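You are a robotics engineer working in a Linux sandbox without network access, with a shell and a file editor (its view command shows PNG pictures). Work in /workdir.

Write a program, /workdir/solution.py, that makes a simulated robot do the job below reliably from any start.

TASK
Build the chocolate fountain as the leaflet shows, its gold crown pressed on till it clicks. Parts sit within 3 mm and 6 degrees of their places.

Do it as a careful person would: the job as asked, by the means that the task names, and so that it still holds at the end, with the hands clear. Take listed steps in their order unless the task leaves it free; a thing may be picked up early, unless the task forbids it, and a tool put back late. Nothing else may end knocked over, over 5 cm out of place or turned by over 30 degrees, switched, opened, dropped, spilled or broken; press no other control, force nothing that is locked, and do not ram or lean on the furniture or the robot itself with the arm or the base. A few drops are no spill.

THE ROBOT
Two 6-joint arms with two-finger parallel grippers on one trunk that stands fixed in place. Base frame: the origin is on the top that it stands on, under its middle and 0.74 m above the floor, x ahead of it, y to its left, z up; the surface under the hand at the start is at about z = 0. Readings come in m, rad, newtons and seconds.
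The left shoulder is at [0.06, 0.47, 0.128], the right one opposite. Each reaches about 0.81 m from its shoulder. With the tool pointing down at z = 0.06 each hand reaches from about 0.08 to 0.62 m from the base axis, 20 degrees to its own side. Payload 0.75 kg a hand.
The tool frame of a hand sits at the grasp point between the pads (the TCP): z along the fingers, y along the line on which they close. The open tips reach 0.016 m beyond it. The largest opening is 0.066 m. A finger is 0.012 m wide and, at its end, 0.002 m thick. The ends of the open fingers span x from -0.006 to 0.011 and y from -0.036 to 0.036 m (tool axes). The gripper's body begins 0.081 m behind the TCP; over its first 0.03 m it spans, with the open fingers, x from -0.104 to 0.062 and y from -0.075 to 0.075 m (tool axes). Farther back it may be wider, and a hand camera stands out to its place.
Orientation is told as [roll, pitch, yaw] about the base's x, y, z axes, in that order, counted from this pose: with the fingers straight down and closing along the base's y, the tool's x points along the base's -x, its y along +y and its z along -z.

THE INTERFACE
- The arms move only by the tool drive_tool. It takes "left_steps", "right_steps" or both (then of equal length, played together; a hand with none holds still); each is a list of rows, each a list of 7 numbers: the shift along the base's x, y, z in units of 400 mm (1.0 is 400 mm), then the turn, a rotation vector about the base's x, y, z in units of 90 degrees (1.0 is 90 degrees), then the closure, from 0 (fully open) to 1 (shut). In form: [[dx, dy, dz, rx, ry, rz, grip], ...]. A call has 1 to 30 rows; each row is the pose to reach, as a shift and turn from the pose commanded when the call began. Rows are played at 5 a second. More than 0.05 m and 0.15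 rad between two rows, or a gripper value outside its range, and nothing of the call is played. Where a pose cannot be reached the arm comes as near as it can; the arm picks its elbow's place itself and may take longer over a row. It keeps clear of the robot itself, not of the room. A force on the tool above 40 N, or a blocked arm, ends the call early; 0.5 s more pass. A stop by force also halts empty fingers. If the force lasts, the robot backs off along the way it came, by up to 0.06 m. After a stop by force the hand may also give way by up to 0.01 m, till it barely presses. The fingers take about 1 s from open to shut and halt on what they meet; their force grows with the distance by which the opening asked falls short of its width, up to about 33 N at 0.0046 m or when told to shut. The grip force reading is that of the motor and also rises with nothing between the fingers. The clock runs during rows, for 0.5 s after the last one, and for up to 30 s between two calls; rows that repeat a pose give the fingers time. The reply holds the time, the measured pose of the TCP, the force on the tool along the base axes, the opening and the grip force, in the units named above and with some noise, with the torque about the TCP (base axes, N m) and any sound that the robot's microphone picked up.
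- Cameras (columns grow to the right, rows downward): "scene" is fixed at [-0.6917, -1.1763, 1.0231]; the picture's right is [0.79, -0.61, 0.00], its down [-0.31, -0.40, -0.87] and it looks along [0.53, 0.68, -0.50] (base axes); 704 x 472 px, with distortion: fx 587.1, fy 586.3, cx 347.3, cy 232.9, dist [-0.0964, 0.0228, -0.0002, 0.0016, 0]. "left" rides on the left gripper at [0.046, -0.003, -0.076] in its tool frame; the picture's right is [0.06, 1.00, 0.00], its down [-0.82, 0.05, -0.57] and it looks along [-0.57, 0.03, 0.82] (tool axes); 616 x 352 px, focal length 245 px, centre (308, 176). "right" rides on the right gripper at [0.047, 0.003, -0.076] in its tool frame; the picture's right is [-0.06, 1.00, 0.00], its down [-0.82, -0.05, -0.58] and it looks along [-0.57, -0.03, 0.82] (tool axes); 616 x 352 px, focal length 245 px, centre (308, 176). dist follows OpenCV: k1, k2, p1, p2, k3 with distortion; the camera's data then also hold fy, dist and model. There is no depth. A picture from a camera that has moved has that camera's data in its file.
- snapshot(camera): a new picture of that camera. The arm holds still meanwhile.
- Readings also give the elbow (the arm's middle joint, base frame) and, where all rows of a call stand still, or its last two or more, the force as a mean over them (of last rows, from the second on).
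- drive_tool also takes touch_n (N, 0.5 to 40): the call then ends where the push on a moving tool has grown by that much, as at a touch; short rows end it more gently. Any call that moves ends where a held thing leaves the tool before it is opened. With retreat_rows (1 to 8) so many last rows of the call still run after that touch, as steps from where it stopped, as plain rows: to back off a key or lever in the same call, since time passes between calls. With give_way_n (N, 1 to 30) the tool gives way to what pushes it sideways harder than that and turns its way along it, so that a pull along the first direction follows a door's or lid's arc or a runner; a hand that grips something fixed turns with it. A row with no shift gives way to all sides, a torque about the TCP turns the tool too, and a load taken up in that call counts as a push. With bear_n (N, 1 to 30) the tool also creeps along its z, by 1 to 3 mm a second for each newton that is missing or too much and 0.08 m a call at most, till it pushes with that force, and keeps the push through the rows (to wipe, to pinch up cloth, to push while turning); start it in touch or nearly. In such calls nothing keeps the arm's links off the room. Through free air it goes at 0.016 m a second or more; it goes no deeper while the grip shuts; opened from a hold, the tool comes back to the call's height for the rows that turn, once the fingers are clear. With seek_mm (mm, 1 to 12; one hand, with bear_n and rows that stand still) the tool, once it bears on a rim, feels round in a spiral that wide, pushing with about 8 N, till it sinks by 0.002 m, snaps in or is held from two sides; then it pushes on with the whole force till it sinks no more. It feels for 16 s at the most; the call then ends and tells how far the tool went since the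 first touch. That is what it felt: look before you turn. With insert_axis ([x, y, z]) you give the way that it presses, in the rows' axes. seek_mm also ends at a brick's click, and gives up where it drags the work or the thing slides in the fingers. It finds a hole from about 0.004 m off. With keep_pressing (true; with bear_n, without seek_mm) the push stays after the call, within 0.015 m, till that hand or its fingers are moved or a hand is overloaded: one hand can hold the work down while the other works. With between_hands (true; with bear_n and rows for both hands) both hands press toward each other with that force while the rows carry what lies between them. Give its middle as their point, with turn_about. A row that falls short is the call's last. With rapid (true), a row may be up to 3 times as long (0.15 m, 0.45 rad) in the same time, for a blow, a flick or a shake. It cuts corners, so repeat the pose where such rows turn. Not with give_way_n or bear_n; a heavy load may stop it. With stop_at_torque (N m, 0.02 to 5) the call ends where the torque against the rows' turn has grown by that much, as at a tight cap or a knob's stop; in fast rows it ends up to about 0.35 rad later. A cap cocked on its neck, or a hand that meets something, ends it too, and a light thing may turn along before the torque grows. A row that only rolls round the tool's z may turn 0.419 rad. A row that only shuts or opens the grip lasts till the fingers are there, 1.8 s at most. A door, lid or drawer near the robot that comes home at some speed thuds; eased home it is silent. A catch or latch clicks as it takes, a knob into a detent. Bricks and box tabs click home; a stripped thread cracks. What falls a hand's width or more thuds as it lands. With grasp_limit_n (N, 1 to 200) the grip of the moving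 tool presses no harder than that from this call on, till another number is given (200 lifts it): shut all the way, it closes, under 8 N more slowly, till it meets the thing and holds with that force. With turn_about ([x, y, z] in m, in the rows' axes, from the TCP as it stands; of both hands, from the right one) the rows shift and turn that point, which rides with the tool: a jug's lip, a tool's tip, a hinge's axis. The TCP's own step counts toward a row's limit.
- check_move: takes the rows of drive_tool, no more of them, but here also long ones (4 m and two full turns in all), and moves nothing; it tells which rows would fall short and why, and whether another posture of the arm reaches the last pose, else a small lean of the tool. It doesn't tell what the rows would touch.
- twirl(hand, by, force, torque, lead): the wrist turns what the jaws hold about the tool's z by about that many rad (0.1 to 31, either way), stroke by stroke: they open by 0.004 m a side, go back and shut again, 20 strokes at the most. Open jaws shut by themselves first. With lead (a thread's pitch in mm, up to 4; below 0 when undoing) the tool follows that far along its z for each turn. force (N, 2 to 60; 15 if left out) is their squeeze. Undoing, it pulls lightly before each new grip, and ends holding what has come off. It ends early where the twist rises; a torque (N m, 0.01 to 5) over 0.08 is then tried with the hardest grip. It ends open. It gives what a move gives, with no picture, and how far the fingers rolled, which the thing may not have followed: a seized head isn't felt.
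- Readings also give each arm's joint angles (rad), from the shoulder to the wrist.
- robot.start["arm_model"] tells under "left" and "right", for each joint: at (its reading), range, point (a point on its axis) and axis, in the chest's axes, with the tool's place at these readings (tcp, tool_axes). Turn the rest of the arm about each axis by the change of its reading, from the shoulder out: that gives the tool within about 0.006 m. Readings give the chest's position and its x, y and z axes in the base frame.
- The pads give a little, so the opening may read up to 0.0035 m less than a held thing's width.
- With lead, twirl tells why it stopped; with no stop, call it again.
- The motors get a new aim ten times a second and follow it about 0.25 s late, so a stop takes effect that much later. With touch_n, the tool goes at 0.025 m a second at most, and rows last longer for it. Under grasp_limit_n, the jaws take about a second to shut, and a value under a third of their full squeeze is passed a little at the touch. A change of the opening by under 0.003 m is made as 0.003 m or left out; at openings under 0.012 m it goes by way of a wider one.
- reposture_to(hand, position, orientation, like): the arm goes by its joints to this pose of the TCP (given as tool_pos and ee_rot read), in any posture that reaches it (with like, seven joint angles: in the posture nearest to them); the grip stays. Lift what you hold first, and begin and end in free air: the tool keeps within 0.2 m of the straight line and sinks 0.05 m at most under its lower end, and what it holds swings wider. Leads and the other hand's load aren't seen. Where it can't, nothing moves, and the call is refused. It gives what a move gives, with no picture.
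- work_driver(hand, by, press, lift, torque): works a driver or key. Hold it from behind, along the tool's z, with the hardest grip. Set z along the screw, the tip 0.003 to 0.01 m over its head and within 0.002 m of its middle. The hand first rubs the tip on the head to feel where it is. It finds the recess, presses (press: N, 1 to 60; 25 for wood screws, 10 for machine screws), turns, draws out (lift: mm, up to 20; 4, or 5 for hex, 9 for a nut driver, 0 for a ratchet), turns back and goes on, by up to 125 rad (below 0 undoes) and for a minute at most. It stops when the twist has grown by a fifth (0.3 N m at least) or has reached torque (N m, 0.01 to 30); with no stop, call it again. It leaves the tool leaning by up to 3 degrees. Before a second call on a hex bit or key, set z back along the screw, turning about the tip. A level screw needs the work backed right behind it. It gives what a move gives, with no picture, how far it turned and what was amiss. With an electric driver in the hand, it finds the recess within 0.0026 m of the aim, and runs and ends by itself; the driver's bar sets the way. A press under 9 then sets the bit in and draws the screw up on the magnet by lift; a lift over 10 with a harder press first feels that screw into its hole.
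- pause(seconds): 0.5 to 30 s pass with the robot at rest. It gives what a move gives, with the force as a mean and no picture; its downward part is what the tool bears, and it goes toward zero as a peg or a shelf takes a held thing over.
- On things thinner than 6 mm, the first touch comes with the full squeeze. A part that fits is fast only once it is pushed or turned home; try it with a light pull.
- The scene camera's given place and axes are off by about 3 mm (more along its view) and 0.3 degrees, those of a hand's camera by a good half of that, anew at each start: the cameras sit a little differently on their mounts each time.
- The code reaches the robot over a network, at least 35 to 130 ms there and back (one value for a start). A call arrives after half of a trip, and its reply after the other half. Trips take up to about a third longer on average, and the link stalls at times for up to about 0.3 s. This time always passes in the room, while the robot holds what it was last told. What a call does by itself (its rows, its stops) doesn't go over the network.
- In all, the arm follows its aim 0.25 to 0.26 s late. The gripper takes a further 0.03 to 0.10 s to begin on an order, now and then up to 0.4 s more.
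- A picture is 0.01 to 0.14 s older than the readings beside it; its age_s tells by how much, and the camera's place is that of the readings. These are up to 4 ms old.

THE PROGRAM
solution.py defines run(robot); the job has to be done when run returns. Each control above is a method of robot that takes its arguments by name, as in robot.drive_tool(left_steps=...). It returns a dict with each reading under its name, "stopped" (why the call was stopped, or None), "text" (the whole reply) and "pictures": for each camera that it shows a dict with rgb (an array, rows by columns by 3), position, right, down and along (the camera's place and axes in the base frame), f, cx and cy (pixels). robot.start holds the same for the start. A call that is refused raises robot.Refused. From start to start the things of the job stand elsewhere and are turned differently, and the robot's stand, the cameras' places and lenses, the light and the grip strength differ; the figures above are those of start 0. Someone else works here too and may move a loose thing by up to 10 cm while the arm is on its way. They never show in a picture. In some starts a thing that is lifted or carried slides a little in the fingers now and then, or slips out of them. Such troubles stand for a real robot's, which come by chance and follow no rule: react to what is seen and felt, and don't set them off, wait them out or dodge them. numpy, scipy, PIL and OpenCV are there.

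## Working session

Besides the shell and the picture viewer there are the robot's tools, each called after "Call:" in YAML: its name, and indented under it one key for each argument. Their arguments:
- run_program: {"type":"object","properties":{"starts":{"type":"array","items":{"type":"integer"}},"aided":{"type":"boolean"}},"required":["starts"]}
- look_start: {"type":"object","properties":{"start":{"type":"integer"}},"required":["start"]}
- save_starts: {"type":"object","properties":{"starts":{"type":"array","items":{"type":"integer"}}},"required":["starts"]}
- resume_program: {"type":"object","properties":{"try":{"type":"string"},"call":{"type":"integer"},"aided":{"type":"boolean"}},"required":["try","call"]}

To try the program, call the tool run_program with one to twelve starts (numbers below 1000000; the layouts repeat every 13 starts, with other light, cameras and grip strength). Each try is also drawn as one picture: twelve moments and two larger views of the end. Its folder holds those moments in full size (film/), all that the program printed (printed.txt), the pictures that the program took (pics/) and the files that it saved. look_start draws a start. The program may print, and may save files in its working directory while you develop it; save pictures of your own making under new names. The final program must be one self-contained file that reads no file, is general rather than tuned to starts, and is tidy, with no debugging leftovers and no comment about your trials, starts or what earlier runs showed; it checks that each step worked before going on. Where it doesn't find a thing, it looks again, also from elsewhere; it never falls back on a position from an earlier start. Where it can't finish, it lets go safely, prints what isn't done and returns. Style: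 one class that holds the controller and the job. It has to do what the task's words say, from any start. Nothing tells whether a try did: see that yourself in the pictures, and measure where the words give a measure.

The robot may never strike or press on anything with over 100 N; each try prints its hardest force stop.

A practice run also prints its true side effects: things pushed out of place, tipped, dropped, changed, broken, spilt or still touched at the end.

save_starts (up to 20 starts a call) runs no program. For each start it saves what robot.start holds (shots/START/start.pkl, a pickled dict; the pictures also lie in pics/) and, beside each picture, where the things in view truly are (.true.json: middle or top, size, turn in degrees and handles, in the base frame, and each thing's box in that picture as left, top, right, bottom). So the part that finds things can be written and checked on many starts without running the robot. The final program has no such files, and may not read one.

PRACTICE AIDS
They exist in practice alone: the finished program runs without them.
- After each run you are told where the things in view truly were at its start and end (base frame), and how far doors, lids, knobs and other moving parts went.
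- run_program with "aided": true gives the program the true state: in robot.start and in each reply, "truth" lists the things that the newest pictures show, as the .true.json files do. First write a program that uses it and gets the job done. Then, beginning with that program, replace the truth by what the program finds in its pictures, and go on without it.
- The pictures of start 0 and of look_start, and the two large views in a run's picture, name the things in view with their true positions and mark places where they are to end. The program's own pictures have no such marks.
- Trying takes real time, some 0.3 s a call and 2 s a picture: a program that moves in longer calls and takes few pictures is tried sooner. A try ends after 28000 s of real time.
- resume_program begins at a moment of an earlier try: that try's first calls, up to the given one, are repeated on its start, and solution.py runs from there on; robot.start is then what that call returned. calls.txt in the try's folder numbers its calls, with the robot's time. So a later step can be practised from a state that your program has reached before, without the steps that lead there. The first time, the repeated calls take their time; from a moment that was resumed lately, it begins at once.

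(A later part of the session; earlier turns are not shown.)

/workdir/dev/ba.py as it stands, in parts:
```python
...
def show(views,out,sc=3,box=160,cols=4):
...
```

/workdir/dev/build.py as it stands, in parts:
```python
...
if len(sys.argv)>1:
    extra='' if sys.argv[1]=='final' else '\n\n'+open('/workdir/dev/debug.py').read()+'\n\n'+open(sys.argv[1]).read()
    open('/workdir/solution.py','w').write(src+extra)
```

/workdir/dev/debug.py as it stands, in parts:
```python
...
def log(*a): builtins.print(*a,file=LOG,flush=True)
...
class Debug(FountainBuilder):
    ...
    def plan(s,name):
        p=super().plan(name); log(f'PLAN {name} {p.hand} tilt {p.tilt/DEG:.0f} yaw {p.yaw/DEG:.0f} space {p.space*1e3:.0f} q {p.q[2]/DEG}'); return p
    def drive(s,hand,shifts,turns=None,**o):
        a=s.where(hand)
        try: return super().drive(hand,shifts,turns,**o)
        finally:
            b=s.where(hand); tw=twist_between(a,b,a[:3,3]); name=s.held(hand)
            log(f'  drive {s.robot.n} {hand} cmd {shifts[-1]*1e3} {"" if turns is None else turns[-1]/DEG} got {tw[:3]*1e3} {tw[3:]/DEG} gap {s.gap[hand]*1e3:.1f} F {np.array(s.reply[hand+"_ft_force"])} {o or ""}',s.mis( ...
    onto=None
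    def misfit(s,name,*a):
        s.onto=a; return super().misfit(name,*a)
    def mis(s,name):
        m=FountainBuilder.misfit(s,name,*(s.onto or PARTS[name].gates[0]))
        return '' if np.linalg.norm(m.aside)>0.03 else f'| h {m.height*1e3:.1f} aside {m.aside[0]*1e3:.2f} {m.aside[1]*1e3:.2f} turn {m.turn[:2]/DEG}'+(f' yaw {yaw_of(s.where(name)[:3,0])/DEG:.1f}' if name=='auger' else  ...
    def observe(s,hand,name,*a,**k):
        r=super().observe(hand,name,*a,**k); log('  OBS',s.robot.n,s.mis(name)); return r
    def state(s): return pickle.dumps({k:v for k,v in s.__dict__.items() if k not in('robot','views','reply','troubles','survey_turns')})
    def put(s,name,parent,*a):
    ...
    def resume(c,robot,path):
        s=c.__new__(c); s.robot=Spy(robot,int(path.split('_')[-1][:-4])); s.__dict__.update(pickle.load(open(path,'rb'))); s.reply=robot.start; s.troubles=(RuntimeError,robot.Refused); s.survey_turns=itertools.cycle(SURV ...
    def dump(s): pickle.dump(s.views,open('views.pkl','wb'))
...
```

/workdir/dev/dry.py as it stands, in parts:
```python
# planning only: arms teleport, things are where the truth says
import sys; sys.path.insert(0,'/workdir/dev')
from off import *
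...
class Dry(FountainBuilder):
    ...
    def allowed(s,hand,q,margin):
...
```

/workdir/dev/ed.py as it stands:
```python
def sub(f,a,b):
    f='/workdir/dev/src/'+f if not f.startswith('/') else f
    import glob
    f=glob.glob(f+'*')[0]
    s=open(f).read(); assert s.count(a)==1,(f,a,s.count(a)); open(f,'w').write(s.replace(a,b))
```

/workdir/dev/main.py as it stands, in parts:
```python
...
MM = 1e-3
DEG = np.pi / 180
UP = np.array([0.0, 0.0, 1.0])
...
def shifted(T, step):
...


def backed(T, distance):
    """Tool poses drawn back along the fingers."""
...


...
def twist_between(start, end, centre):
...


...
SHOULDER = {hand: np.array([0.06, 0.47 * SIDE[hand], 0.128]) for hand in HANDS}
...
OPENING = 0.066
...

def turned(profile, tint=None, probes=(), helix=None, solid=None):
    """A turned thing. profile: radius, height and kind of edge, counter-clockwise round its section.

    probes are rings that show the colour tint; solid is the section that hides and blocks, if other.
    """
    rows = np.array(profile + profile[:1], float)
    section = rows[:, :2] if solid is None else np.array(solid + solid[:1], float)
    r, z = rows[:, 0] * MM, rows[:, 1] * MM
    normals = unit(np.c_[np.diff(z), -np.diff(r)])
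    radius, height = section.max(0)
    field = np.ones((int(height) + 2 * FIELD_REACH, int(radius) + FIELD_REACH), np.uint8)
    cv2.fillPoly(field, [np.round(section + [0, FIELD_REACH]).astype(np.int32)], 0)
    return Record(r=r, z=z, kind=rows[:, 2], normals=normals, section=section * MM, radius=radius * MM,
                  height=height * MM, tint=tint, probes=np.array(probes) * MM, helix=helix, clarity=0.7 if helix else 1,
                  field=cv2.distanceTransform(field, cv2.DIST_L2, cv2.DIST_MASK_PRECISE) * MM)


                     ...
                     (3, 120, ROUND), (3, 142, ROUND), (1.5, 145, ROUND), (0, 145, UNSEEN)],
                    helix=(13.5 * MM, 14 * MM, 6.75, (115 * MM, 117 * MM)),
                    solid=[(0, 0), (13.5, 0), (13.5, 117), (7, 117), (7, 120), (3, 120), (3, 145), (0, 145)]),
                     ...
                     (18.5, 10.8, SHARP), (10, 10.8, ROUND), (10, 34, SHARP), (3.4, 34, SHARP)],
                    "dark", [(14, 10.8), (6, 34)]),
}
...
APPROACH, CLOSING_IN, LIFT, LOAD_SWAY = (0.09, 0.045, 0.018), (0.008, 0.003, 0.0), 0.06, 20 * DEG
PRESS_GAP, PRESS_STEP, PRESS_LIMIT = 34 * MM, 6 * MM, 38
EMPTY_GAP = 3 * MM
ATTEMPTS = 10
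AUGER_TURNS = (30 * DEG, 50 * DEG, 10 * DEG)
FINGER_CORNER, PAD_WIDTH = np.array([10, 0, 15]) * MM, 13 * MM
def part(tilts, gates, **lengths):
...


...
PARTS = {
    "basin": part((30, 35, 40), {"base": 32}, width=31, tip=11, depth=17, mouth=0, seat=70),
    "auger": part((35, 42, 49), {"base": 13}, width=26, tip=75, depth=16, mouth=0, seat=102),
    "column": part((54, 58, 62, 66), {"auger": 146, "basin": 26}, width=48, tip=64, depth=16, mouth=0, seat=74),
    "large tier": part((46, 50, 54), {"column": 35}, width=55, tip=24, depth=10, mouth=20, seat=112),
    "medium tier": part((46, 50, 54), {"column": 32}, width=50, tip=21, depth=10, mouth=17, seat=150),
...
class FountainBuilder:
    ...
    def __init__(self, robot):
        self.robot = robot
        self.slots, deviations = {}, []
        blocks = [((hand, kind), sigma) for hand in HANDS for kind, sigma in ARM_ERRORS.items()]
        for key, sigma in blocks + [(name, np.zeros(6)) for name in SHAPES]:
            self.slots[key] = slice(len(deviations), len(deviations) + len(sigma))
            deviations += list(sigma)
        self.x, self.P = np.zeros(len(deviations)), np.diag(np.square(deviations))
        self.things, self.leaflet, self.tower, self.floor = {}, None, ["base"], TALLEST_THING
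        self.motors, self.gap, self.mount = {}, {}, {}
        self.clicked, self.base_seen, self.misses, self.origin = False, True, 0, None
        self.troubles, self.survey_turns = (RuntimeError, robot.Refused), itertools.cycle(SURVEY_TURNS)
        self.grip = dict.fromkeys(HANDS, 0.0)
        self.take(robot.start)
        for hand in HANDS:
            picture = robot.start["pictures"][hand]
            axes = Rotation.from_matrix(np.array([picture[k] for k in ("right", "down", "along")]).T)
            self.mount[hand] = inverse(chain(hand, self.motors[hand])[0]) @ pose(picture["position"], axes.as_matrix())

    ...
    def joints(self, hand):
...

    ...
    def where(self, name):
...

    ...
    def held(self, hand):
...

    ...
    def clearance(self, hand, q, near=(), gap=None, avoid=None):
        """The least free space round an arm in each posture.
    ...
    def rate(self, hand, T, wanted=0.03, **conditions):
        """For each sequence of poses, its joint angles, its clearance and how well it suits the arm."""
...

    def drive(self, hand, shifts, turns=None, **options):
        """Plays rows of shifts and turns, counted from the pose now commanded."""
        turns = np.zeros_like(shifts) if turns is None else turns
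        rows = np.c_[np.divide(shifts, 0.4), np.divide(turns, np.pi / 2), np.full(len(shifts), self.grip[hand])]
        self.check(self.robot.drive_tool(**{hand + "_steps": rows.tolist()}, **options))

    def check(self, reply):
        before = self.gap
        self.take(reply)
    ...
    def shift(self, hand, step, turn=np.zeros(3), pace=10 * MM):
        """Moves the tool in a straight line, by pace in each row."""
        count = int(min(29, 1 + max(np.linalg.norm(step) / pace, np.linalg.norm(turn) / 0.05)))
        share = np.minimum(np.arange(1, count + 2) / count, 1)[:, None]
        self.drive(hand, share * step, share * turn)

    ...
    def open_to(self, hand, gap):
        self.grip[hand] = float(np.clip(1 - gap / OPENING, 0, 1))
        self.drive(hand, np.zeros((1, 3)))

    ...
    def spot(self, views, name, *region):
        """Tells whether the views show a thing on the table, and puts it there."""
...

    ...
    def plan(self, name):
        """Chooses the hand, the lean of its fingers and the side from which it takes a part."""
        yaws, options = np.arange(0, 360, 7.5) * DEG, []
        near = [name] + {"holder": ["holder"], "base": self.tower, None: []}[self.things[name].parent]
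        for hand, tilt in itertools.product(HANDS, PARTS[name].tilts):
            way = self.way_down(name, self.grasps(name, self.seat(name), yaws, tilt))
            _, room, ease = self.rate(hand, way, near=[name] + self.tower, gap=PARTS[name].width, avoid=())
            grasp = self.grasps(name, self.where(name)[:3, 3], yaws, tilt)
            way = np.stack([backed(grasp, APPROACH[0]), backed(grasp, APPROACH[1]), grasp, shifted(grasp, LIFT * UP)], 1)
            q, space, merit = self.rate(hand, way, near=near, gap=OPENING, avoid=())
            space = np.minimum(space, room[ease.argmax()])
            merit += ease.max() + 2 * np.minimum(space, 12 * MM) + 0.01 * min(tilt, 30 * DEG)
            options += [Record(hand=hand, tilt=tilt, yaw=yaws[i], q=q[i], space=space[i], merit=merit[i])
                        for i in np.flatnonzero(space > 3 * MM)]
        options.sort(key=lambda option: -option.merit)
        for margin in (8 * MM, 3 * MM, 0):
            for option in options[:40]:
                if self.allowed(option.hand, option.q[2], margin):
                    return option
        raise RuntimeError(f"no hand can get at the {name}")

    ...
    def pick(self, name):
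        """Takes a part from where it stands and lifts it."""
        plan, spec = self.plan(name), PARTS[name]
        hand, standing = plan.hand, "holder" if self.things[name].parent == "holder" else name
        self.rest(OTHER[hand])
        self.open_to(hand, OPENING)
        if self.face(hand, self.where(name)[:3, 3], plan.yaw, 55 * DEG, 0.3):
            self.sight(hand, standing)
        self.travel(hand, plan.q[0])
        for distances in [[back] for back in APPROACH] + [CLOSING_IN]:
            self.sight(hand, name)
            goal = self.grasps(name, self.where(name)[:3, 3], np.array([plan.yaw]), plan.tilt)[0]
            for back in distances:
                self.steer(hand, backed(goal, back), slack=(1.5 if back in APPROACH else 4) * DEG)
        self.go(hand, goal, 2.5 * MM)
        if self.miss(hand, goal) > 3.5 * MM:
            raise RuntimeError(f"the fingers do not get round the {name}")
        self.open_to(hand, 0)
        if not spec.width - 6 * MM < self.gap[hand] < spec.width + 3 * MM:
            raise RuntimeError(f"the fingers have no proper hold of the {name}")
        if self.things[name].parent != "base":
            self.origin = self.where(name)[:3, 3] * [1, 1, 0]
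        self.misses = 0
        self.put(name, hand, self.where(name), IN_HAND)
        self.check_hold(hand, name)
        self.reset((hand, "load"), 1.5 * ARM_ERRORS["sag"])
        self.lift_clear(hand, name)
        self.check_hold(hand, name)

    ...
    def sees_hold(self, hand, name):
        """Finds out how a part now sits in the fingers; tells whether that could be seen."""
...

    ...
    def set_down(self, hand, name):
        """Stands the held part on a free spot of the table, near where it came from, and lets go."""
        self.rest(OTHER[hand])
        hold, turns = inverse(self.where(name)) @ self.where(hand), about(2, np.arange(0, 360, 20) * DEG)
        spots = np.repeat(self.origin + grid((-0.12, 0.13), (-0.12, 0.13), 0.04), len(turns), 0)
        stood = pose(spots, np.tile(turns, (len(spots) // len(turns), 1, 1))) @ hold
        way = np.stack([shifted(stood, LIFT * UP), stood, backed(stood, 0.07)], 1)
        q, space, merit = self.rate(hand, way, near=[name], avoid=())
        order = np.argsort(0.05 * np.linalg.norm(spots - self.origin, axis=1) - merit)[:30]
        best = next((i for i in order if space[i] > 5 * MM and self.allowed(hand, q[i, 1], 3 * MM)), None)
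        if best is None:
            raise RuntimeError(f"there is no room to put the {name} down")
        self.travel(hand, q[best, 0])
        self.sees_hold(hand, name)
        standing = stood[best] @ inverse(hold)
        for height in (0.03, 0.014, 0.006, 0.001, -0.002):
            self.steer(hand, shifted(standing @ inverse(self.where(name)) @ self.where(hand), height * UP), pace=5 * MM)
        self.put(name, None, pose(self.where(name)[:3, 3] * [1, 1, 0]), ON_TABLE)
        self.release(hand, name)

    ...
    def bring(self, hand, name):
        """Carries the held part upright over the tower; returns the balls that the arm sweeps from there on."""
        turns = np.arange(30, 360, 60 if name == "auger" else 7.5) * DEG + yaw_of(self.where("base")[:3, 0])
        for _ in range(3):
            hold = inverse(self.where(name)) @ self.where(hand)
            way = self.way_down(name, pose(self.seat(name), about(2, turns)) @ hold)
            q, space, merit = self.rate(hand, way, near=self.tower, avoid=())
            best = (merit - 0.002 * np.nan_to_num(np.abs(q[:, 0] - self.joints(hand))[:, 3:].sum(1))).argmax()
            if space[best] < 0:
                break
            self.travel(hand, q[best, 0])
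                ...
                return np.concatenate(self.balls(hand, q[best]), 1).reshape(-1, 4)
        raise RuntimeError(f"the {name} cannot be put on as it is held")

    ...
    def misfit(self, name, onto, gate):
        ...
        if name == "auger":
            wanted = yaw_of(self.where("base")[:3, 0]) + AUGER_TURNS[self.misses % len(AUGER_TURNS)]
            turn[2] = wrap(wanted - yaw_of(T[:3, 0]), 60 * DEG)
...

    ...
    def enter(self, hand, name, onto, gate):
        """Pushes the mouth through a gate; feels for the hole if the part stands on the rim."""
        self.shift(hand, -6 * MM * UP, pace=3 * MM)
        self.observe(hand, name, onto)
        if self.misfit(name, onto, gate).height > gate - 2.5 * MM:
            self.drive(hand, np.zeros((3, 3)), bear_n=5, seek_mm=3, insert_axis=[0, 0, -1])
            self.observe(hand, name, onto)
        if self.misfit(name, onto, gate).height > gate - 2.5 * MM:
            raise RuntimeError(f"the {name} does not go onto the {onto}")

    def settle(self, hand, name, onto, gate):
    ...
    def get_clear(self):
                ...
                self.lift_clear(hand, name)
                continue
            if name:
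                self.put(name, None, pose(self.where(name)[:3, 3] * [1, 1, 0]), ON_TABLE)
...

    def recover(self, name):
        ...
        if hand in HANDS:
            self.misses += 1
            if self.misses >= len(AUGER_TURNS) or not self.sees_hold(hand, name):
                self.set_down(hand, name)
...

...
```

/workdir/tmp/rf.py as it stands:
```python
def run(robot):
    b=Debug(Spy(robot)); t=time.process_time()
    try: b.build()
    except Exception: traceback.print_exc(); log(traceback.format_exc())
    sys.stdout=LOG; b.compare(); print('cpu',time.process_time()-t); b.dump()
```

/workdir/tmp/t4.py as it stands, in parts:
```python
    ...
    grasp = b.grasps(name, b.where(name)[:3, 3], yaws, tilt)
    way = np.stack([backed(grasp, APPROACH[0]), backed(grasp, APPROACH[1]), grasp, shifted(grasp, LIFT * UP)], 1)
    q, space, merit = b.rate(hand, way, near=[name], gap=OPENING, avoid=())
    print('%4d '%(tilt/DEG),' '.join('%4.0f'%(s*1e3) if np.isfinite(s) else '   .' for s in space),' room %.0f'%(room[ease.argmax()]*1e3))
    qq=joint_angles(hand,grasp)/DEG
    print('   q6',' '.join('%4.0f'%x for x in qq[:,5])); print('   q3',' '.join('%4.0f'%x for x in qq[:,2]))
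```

```bash
cd /workdir && cp -r dev/src dev/src_ctx6a && cat > tmp/e2.py <<'EOF'
import sys; sys.path.insert(0,'dev')
from ed import sub
sub('b_', '''def turned(profile, tint=None, probes=(), helix=None, solid=None):
    """A turned thing. profile: radius, height and kind of edge, counter-clockwise round its section.

    probes are rings that show the colour tint; solid is the section that hides and blocks, if other.
    """''', '''def turned(profile, tint=None, probes=(), helix=None, solid=None, clarity=1.0):
    """A turned thing. profile: radius, height and kind of edge, counter-clockwise round its section.

    probes are rings that show the colour tint; solid is the section that hides and blocks, if other;
    clarity tells how well its edges show.
    """''')
sub('b_', "helix=helix, clarity=0.7 if helix else 1,", "helix=helix, clarity=clarity,")
sub('b_', "helix=(13.5 * MM, 14 * MM, 6.75, (115 * MM, 117 * MM)),", "helix=(13.5 * MM, 14 * MM, 6.75, (115 * MM, 117 * MM)), clarity=0.7,")
sub('b_', '"dark", [(14, 10.8), (6, 34)]),', '"dark", [(14, 10.8), (6, 34)], clarity=0.8),')
sub('f_', '''    def drive(self, hand, shifts, turns=None, **options):
        """Plays rows of shifts and turns, counted from the pose now commanded."""
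        turns = np.zeros_like(shifts) if turns is None else turns
        rows = np.c_[np.divide(shifts, 0.4), np.divide(turns, np.pi / 2), np.full(len(shifts), self.grip[hand])]
        self.check(self.robot.drive_tool(**{hand + "_steps": rows.tolist()}, **options))

    def check(self, reply):
''', '''    def drive(self, hand, twists, **options):
        """Plays rows of shifts and turns, counted from the pose now commanded; returns the reply."""
        rows = np.c_[twists[:, :3] / 0.4, twists[:, 3:] / (np.pi / 2), np.full(len(twists), self.grip[hand])]
        return self.robot.drive_tool(**{hand + "_steps": rows.tolist()}, **options)

    def check(self, reply):
        """Takes over a reply, and objects if the move was stopped or a hold has given way."""
''')
sub('f_', "self.drive(hand, share * step, share * turn)", "self.check(self.drive(hand, share * np.r_[step, turn]))")
sub('f_', "        self.drive(hand, np.zeros((1, 3)))", "        self.check(self.drive(hand, np.zeros((1, 6))))")
sub('i_', "            self.drive(hand, np.zeros((3, 3)), bear_n=5, seek_mm=3, insert_axis=[0, 0, -1])", "            self.take(self.drive(hand, np.zeros((3, 6)), bear_n=5, seek_mm=3, insert_axis=[0, 0, -1]))")
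sub('i_', '''        self.shift(hand, -6 * MM * UP, pace=3 * MM)
        self.observe(hand, name, onto)
        if self.misfit(name, onto, gate).height > gate - 2.5 * MM:
            self.take(self.drive(hand, np.zeros((3, 6)), bear_n=5, seek_mm=3, insert_axis=[0, 0, -1]))
            self.observe(hand, name, onto)
        if self.misfit(name, onto, gate).height > gate - 2.5 * MM:
            raise RuntimeError(f"the {name} does not go onto the {onto}")
''', '''        for push in (6 * MM, 3 * MM, None):
            if push:
                self.shift(hand, self.misfit(name, onto, gate).aside * (push < 6 * MM) - push * UP, pace=3 * MM)
            else:
                self.take(self.drive(hand, np.zeros((3, 6)), bear_n=5, seek_mm=3, insert_axis=[0, 0, -1]))
            self.observe(hand, name, onto)
            if self.misfit(name, onto, gate).height < gate - 2.5 * MM:
                return
        raise RuntimeError(f"the {name} does not go onto the {onto}")
''')
sub('i_', '''        for push in (6 * MM, 3 * MM, None):
            if push:
                self.shift(hand, self.misfit(name, onto, gate).aside * (push < 6 * MM) - push * UP, pace=3 * MM)
''', '''        for push, gain in ((6 * MM, 0.3), (3 * MM, 1.5), (0, 0)):
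            if push:
                self.shift(hand, gain * self.misfit(name, onto, gate).aside - push * UP, pace=3 * MM)
''')
# narrower opening, relay grasps, tries per hold
sub('d_', "ATTEMPTS = 10\n", "ATTEMPTS, TRIES_PER_HOLD = 10, 3\n")
sub('d_', "AUGER_TURNS = (30 * DEG, 50 * DEG, 10 * DEG)", "AUGER_TURNS = (10 * DEG, 50 * DEG, 30 * DEG)")
sub('d_', "EMPTY_GAP = 3 * MM", "EMPTY_GAP, SPARE_GAP = 3 * MM, 26 * MM\nHANDY_REACH = 0.36")
sub('e_', "self.clicked, self.base_seen, self.misses, self.origin = False, True, 0, None", "self.clicked, self.base_seen, self.tries_left, self.origin = False, True, 0, None")
sub('h_', '''        """Chooses the hand, the lean of its fingers and the side from which it takes a part."""
        yaws, options = np.arange(0, 360, 7.5) * DEG, []
''', '''        """Chooses the hand, the lean of its fingers and the side from which it takes a part.

        A hold with which the part cannot be put on comes last: it serves to move the part to a better spot.
        """
        yaws, gap, options = np.arange(0, 360, 7.5) * DEG, min(OPENING, PARTS[name].width + SPARE_GAP), []
''')
sub('h_', '''            way = np.stack([backed(grasp, APPROACH[0]), backed(grasp, APPROACH[1]), grasp, shifted(grasp, LIFT * UP)], 1)
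            q, space, merit = self.rate(hand, way, near=near, gap=OPENING, avoid=())
            space = np.minimum(space, room[ease.argmax()])
            merit += ease.max() + 2 * np.minimum(space, 12 * MM) + 0.01 * min(tilt, 30 * DEG)
            options += [Record(hand=hand, tilt=tilt, yaw=yaws[i], q=q[i], space=space[i], merit=merit[i])
                        for i in np.flatnonzero(space > 3 * MM)]
        options.sort(key=lambda option: -option.merit)
        for margin in (8 * MM, 3 * MM, 0):
            for option in options[:40]:
                if self.allowed(option.hand, option.q[2], margin):
                    return option
''', '''            way = np.stack([backed(grasp, back) for back in (*APPROACH[:2], 0)] + [shifted(grasp, LIFT * UP)], 1)
            q, space, merit = self.rate(hand, way, near=near, gap=gap, avoid=())
            direct = room[ease.argmax()] > 3 * MM
            if direct:
                space, merit = np.minimum(space, room[ease.argmax()]), merit + ease.max()
            merit += 2 * np.minimum(space, 12 * MM) + 0.01 * min(tilt, 30 * DEG)
            options += [Record(hand=hand, tilt=tilt, yaw=yaws[i], gap=gap, q=q[i], merit=merit[i], direct=direct)
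                        for i in np.flatnonzero(space > 3 * MM)]
        options.sort(key=lambda option: -option.merit)
        for direct, margin in itertools.product((True, False), (8 * MM, 3 * MM, 0)):
            for option in [option for option in options if option.direct == direct][:40]:
                if self.allowed(option.hand, option.q[2], margin):
                    return option
''')
sub('h_', "        self.open_to(hand, OPENING)\n        if self.face", "        self.open_to(hand, plan.gap)\n        if self.face")
sub('h_', "        self.misses = 0\n", "        self.tries_left = TRIES_PER_HOLD\n")
sub('h_', '''        order = np.argsort(0.05 * np.linalg.norm(spots - self.origin, axis=1) - merit)[:30]
''', '''        awkward = np.abs(np.linalg.norm((spots - SHOULDER[hand])[:, :2], axis=1) - HANDY_REACH)
        order = np.argsort(0.1 * awkward + 0.03 * np.linalg.norm(spots - self.origin, axis=1) - merit)[:30]
''')
sub('i_', '''        raise RuntimeError(f"the {name} cannot be put on as it is held")''', '''        self.tries_left = 0
        raise RuntimeError(f"the {name} cannot be put on as it is held")''')
sub('i_', "AUGER_TURNS[self.misses % len(AUGER_TURNS)]", "AUGER_TURNS[self.tries_left - 1]")
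sub('j_', '''            self.misses += 1
            if self.misses >= len(AUGER_TURNS) or not self.sees_hold(hand, name):''', '''            self.tries_left = max(0, self.tries_left - 1)
            if not self.tries_left or not self.sees_hold(hand, name):''')
sub('j_', '''        self.open_to(hand, OPENING)
        if self.clearance(hand, self.joints(hand)[None])[0] < 0.025:
''', '''        self.open_to(hand, OPENING)
        if self.clearance(hand, self.joints(hand)[None])[0] < 0.025:
''')
EOF
python3 tmp/e2.py && python3 - <<'EOF'
import re
s=open('/workdir/dev/debug.py').read()
old=s[s.index("    def drive(s,hand,shifts"):s.index("    onto=None")]
new='''    def drive(s,hand,twists,**o):
        s.last=(hand,s.where(hand),twists[-1],o); return super().drive(hand,twists,**o)
    last=None
    def take(s,reply):
        r=super().take(reply)
        if s.last:
            hand,a,t,o=s.last; s.last=None
            b=s.where(hand); tw=twist_between(a,b,a[:3,3]); name=s.held(hand)
            log(f'  drive {s.robot.n} {hand} cmd {t[:3]*1e3} {t[3:]/DEG} got {tw[:3]*1e3} {tw[3:]/DEG} gap {s.gap[hand]*1e3:.1f} F {np.array(s.reply[hand+"_ft_force"])} {"SEEK" if o else ""}',s.mis(name) if name else '')
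        return r
'''
s=s.replace(old,new).replace("space {p.space*1e3:.0f}","direct {p.direct}").replace("misses=0","tries_left=3").replace("not in('robot','views','reply','troubles','survey_turns')","not in('robot','views','reply','troubles','survey_turns','last')")
open('/workdir/dev/debug.py','w').write(s)
EOF
python3 dev/build.py tmp/rf.py && python3 dev/lint.py; cat dev/dry.py | head -50; python3 - <<'EOF'
import sys; sys.path.insert(0,'/workdir/dev')
s=open('/workdir/tmp/t4.py').read().replace('gap=OPENING','gap=0.046').replace("    qq=","    continue\n    qq=")
exec(s)
EOF
```

```text
undefined set()
unused top {'run'}
unknown attr set() unused {'build', '__init__'}
long [471, 1364, 1442] lines 1627
# planning only: arms teleport, things are where the truth says
import sys; sys.path.insert(0,'/workdir/dev')
from off import *
import json
class Dry(FountainBuilder):
    def __init__(s,start):
        st=pickle.load(open(f'/workdir/shots/{start}/start.pkl','rb')); super().__init__(Record(start=st,Refused=ValueError)); s.note=[]
        T={}
        for f in glob.glob(f'/workdir/shots/{start}/pics/*.true.json')+glob.glob(f'/workdir/shots/{start}/*.true.json'):
            d=json.load(open(f))
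            for t in (d if isinstance(d,list) else d['things']): T[t['name']]=t
        s.T=T
        if start==8: T.update({k:v for k,v in oldlog('006_start8')[1].items() if k not in T})
        for n in SHAPES:
            if n!='auger': s.put(n,None,pose(np.r_[T[NAMES[n]]['centre'][:2],0]),np.zeros(6))
        s.put('auger','holder',shifted(s.where('holder'),SHAPES['holder'].height*UP),np.zeros(6))
        t=T['fountain leaflet']; s.leaflet=pose(np.r_[t['centre'][:2],0],about(2,(t['yaw']+90)*DEG)); s.floor=0
        for h in HANDS: s.motors[h]=s.posture(h,*REST)
    def allowed(s,hand,q,margin):
        T=chain(hand,q)[0]; return np.linalg.norm((T[:3,3]-SHOULDER[hand])[:2])>0.125+margin
    def travel(s,hand,goal):
        stops=s.route(hand,goal)
        q=np.vstack([np.linspace(a,b,12) for a,b in zip(stops,stops[1:])]); T=chain(hand,q)[0]
        sway=np.arccos(np.clip(T[:,2,:3]@T[0,2,:3],-1,1)).max()/DEG
        s.note.append(f"{len(stops)}s z{T[:,2,3].max()*1e3:.0f} c{s.clearance(hand,q).min()*1e3:.0f}"+(f" SWAY{sway:.0f}" if s.held(hand) else ''))
        s.motors={**s.motors,hand:goal}
    def check_hold(s,*a): pass
    def jump(s,hand,T): s.motors={**s.motors,hand:joint_angles(hand,T)}
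def dry(start):
    b=Dry(start)
    for name,spec in PARTS.items():
        b.note=[]; t=time.process_time(); p=None
        try:
            p=b.plan(name); h=p.hand; b.rest(OTHER[h]); b.gap={**b.gap,h:OPENING}
            if not b.face(h,b.where(name)[:3,3],p.yaw,55*DEG,0.3): b.note.append('NOFACE')
            b.travel(h,p.q[0]); b.motors={**b.motors,h:p.q[2]}; b.gap={**b.gap,h:spec.width}
            b.put(name,h,b.where(name),np.zeros(6)); b.motors={**b.motors,h:p.q[3]}
            swept=b.bring(h,name); hold=inverse(b.where(name))@b.where(h)
            for onto,gate in spec.gates:
                b.watch(OTHER[h],b.seat(name)+(gate+spec.mouth)*UP,swept)
                b.jump(h,pose(b.seat(name)+gate*UP,b.where(name)[:3,:3])@hold)
            b.jump(h,pose(b.seat(name),b.where(name)[:3,:3])@hold); q=b.motors[h]
            b.put(name,'base',b.where(name),np.zeros(6)); b.tower.append(name); b.gap={**b.gap,h:spec.width+0.014}; b.jump(h,backed(b.where(h),0.07))
            print(start,f'{name:12}{h:6}t{p.tilt/DEG:.0f} sp{p.space*1e3:3.0f} r{np.linalg.norm((chain(h,p.q[2])[0][:3,3]-SHOULDER[h])[:2])*1e3:.0f}',(p.q[2]/DEG).round().astype(int),(q/DEG).round().astype(int),'|'.join(b.note),f'{time.process_time()-t:.1f}s')
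        except RuntimeError as e:
            print(start,name,'FAIL',e,b.note)
            b.put(name,'base',pose(b.seat(name)),np.zeros(6)); b.tower.append(name)
            for h in HANDS: b.motors[h]=b.posture(h,*REST)
    for h in HANDS: b.rest(h)
if __name__=='__main__':
[ 1.67695570e-01 -3.81860319e-01 -2.35934971e-06]
         0   14   29   45   59   75   90  105  119  135  150  165  180  195  210  225  239  255  270  285  300  315  330  345
   0    12    9    9   10    8   11    5   -4   -7   -6   -8   -3  -11  -18  -18    .  -18  -16   -1   -8   -8   -6   -5    3  room -inf
  14    -9  -13  -19  -20  -14   -6  -15  -15   -8   -4    6    8    1   -7    .    .   -8   -1    8    6   -2   -6  -14  -15  room -inf
  29   -15  -27    .    .  -30  -17  -15  -15   -7    7    7    7   10   15    .    .    .   11    7    7    7   -4  -15  -15  room -inf
  42   -21    .    .    .    .    .  -15  -15   -2    6    7    7   10    .    .    .    .    .    8    7    7    3  -15  -15  room 77
  50   -24    .    .    .    .    .  -15  -15    3    5    7    7   10    .    .    .    .    .    7    7    6    4  -13  -15  room 77
  58   -24    .    .    .    .    .  -15  -15    3    5    7    8    .    .    .    .    .    .    .    7    5    3  -10  -15  room 77
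```

```bash
cd /workdir && sed -i 's/ sp{p.space\*1e3:3.0f}/ {p.direct}/' dev/dry.py && python3 dev/dry.py "range(13)" | grep -E "FAIL|False|NOFACE"; for s in 108 110; do grep -n -B3 -A3 -E "left the|slipped|no longer" runs/029_start$s/log.txt | grep -v "fit" | sed 's/  */ /g' | cut -c1-250; done
```

```text
692- drive 451 right cmd [0. 0. 0.] got [0.8 1.9 1.5] [ 0.3 -0.1 -0.2] gap 42.9 F [-6.8 -4.4 3.2] 
695: ! 453 drive_tool stopped in row 13 (right hand): the held thing left the tool; the commanded pose is now the measured one ['stopped in row 13 (right hand): the held thing left the tool; the commanded pose is now the measured one']
696- drive 453 right cmd [ 0. 0. 60.] [0. 0. 0.] got [-1.3 -1.5 31.3] [-1.5 2.1 0.1] gap 0.0 F [-1.2 0.6 -0.4] 
697:PRINT Trouble with the small tier: the small tier has left the fingers
698-RECOVER 453 small tier None
699- drive 454 left cmd [0. 0. 0.] got [ 0.1 0.2 -0. ] [-0.2 -0.1 -0. ] gap 65.9 F [-3.3 0. -5.2] 
700- drive 455 right cmd [0. 0. 0.] got [-0.1 0. 0. ] [ 0. 0. -0.] gap 65.9 F [-2.1 -0.4 0.2] 
83- drive 90 right cmd [-0. 0. 60.] [0. 0. 0.] got [ 2.6 -0.6 37.9] [-2. 0.1 -0.8] gap 30.1 F [ 0.1 -0.5 -10.4] 
84: ! 91 drive_tool stopped in row 6 (right hand): the held thing left the tool; the commanded pose is now the measured one ['stopped in row 6 (right hand): the held thing left the tool; the commanded pose is now the measured one']
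85- drive 91 right cmd [-2.6 0.6 22.1] [ 2. -0.1 0.8] got [-1.4 5. 30.4] [ 2.9 -0.3 0.8] gap 0.0 F [1.2 8.3 2.8] 
86:PRINT Trouble with the basin: the basin has left the fingers
87-RECOVER 91 basin None
88- drive 92 left cmd [0. 0. 0.] got [ 0. -0. 0.] [-0.1 -0.1 -0. ] gap 66.0 F [0.2 0. 0.3] 
89- drive 93 right cmd [0. 0. 0.] got [ 0.5 -0.4 -0.4] [-0.1 -0. -0.3] gap 66.0 F [2.1 3.5 0.7] 
--
516- drive 367 right cmd [0. 0. 0.] got [ 0.4 -0.2 -0.6] [-0.2 -0.1 0.1] gap 53.7 F [-3.7 2.2 7.3] 
519: ! 369 drive_tool stopped in row 14 (right hand): the held thing left the tool; the commanded pose is now the measured one ['stopped in row 14 (right hand): the held thing left the tool; the commanded pose is now the measured one']
520- drive 369 right cmd [-0. -0. 60.] [0. 0. 0.] got [ 3.5 -4. 52.9] [-1.8 -1.7 -1. ] gap 0.0 F [ 1.8 -5.5 -1.5] 
521:PRINT Trouble with the large tier: the large tier has left the fingers
522-RECOVER 369 large tier None
523- drive 370 left cmd [0. 0. 0.] got [0.3 0.1 0.2] [-0.1 -0.1 -0. ] gap 66.0 F [-0.9 -1.2 0.9] 
524- drive 371 right cmd [0. 0. 0.] got [ 0.1 -0. 0. ] [ 0.1 -0. -0.1] gap 65.5 F [1.2 0. 1.6] 
```

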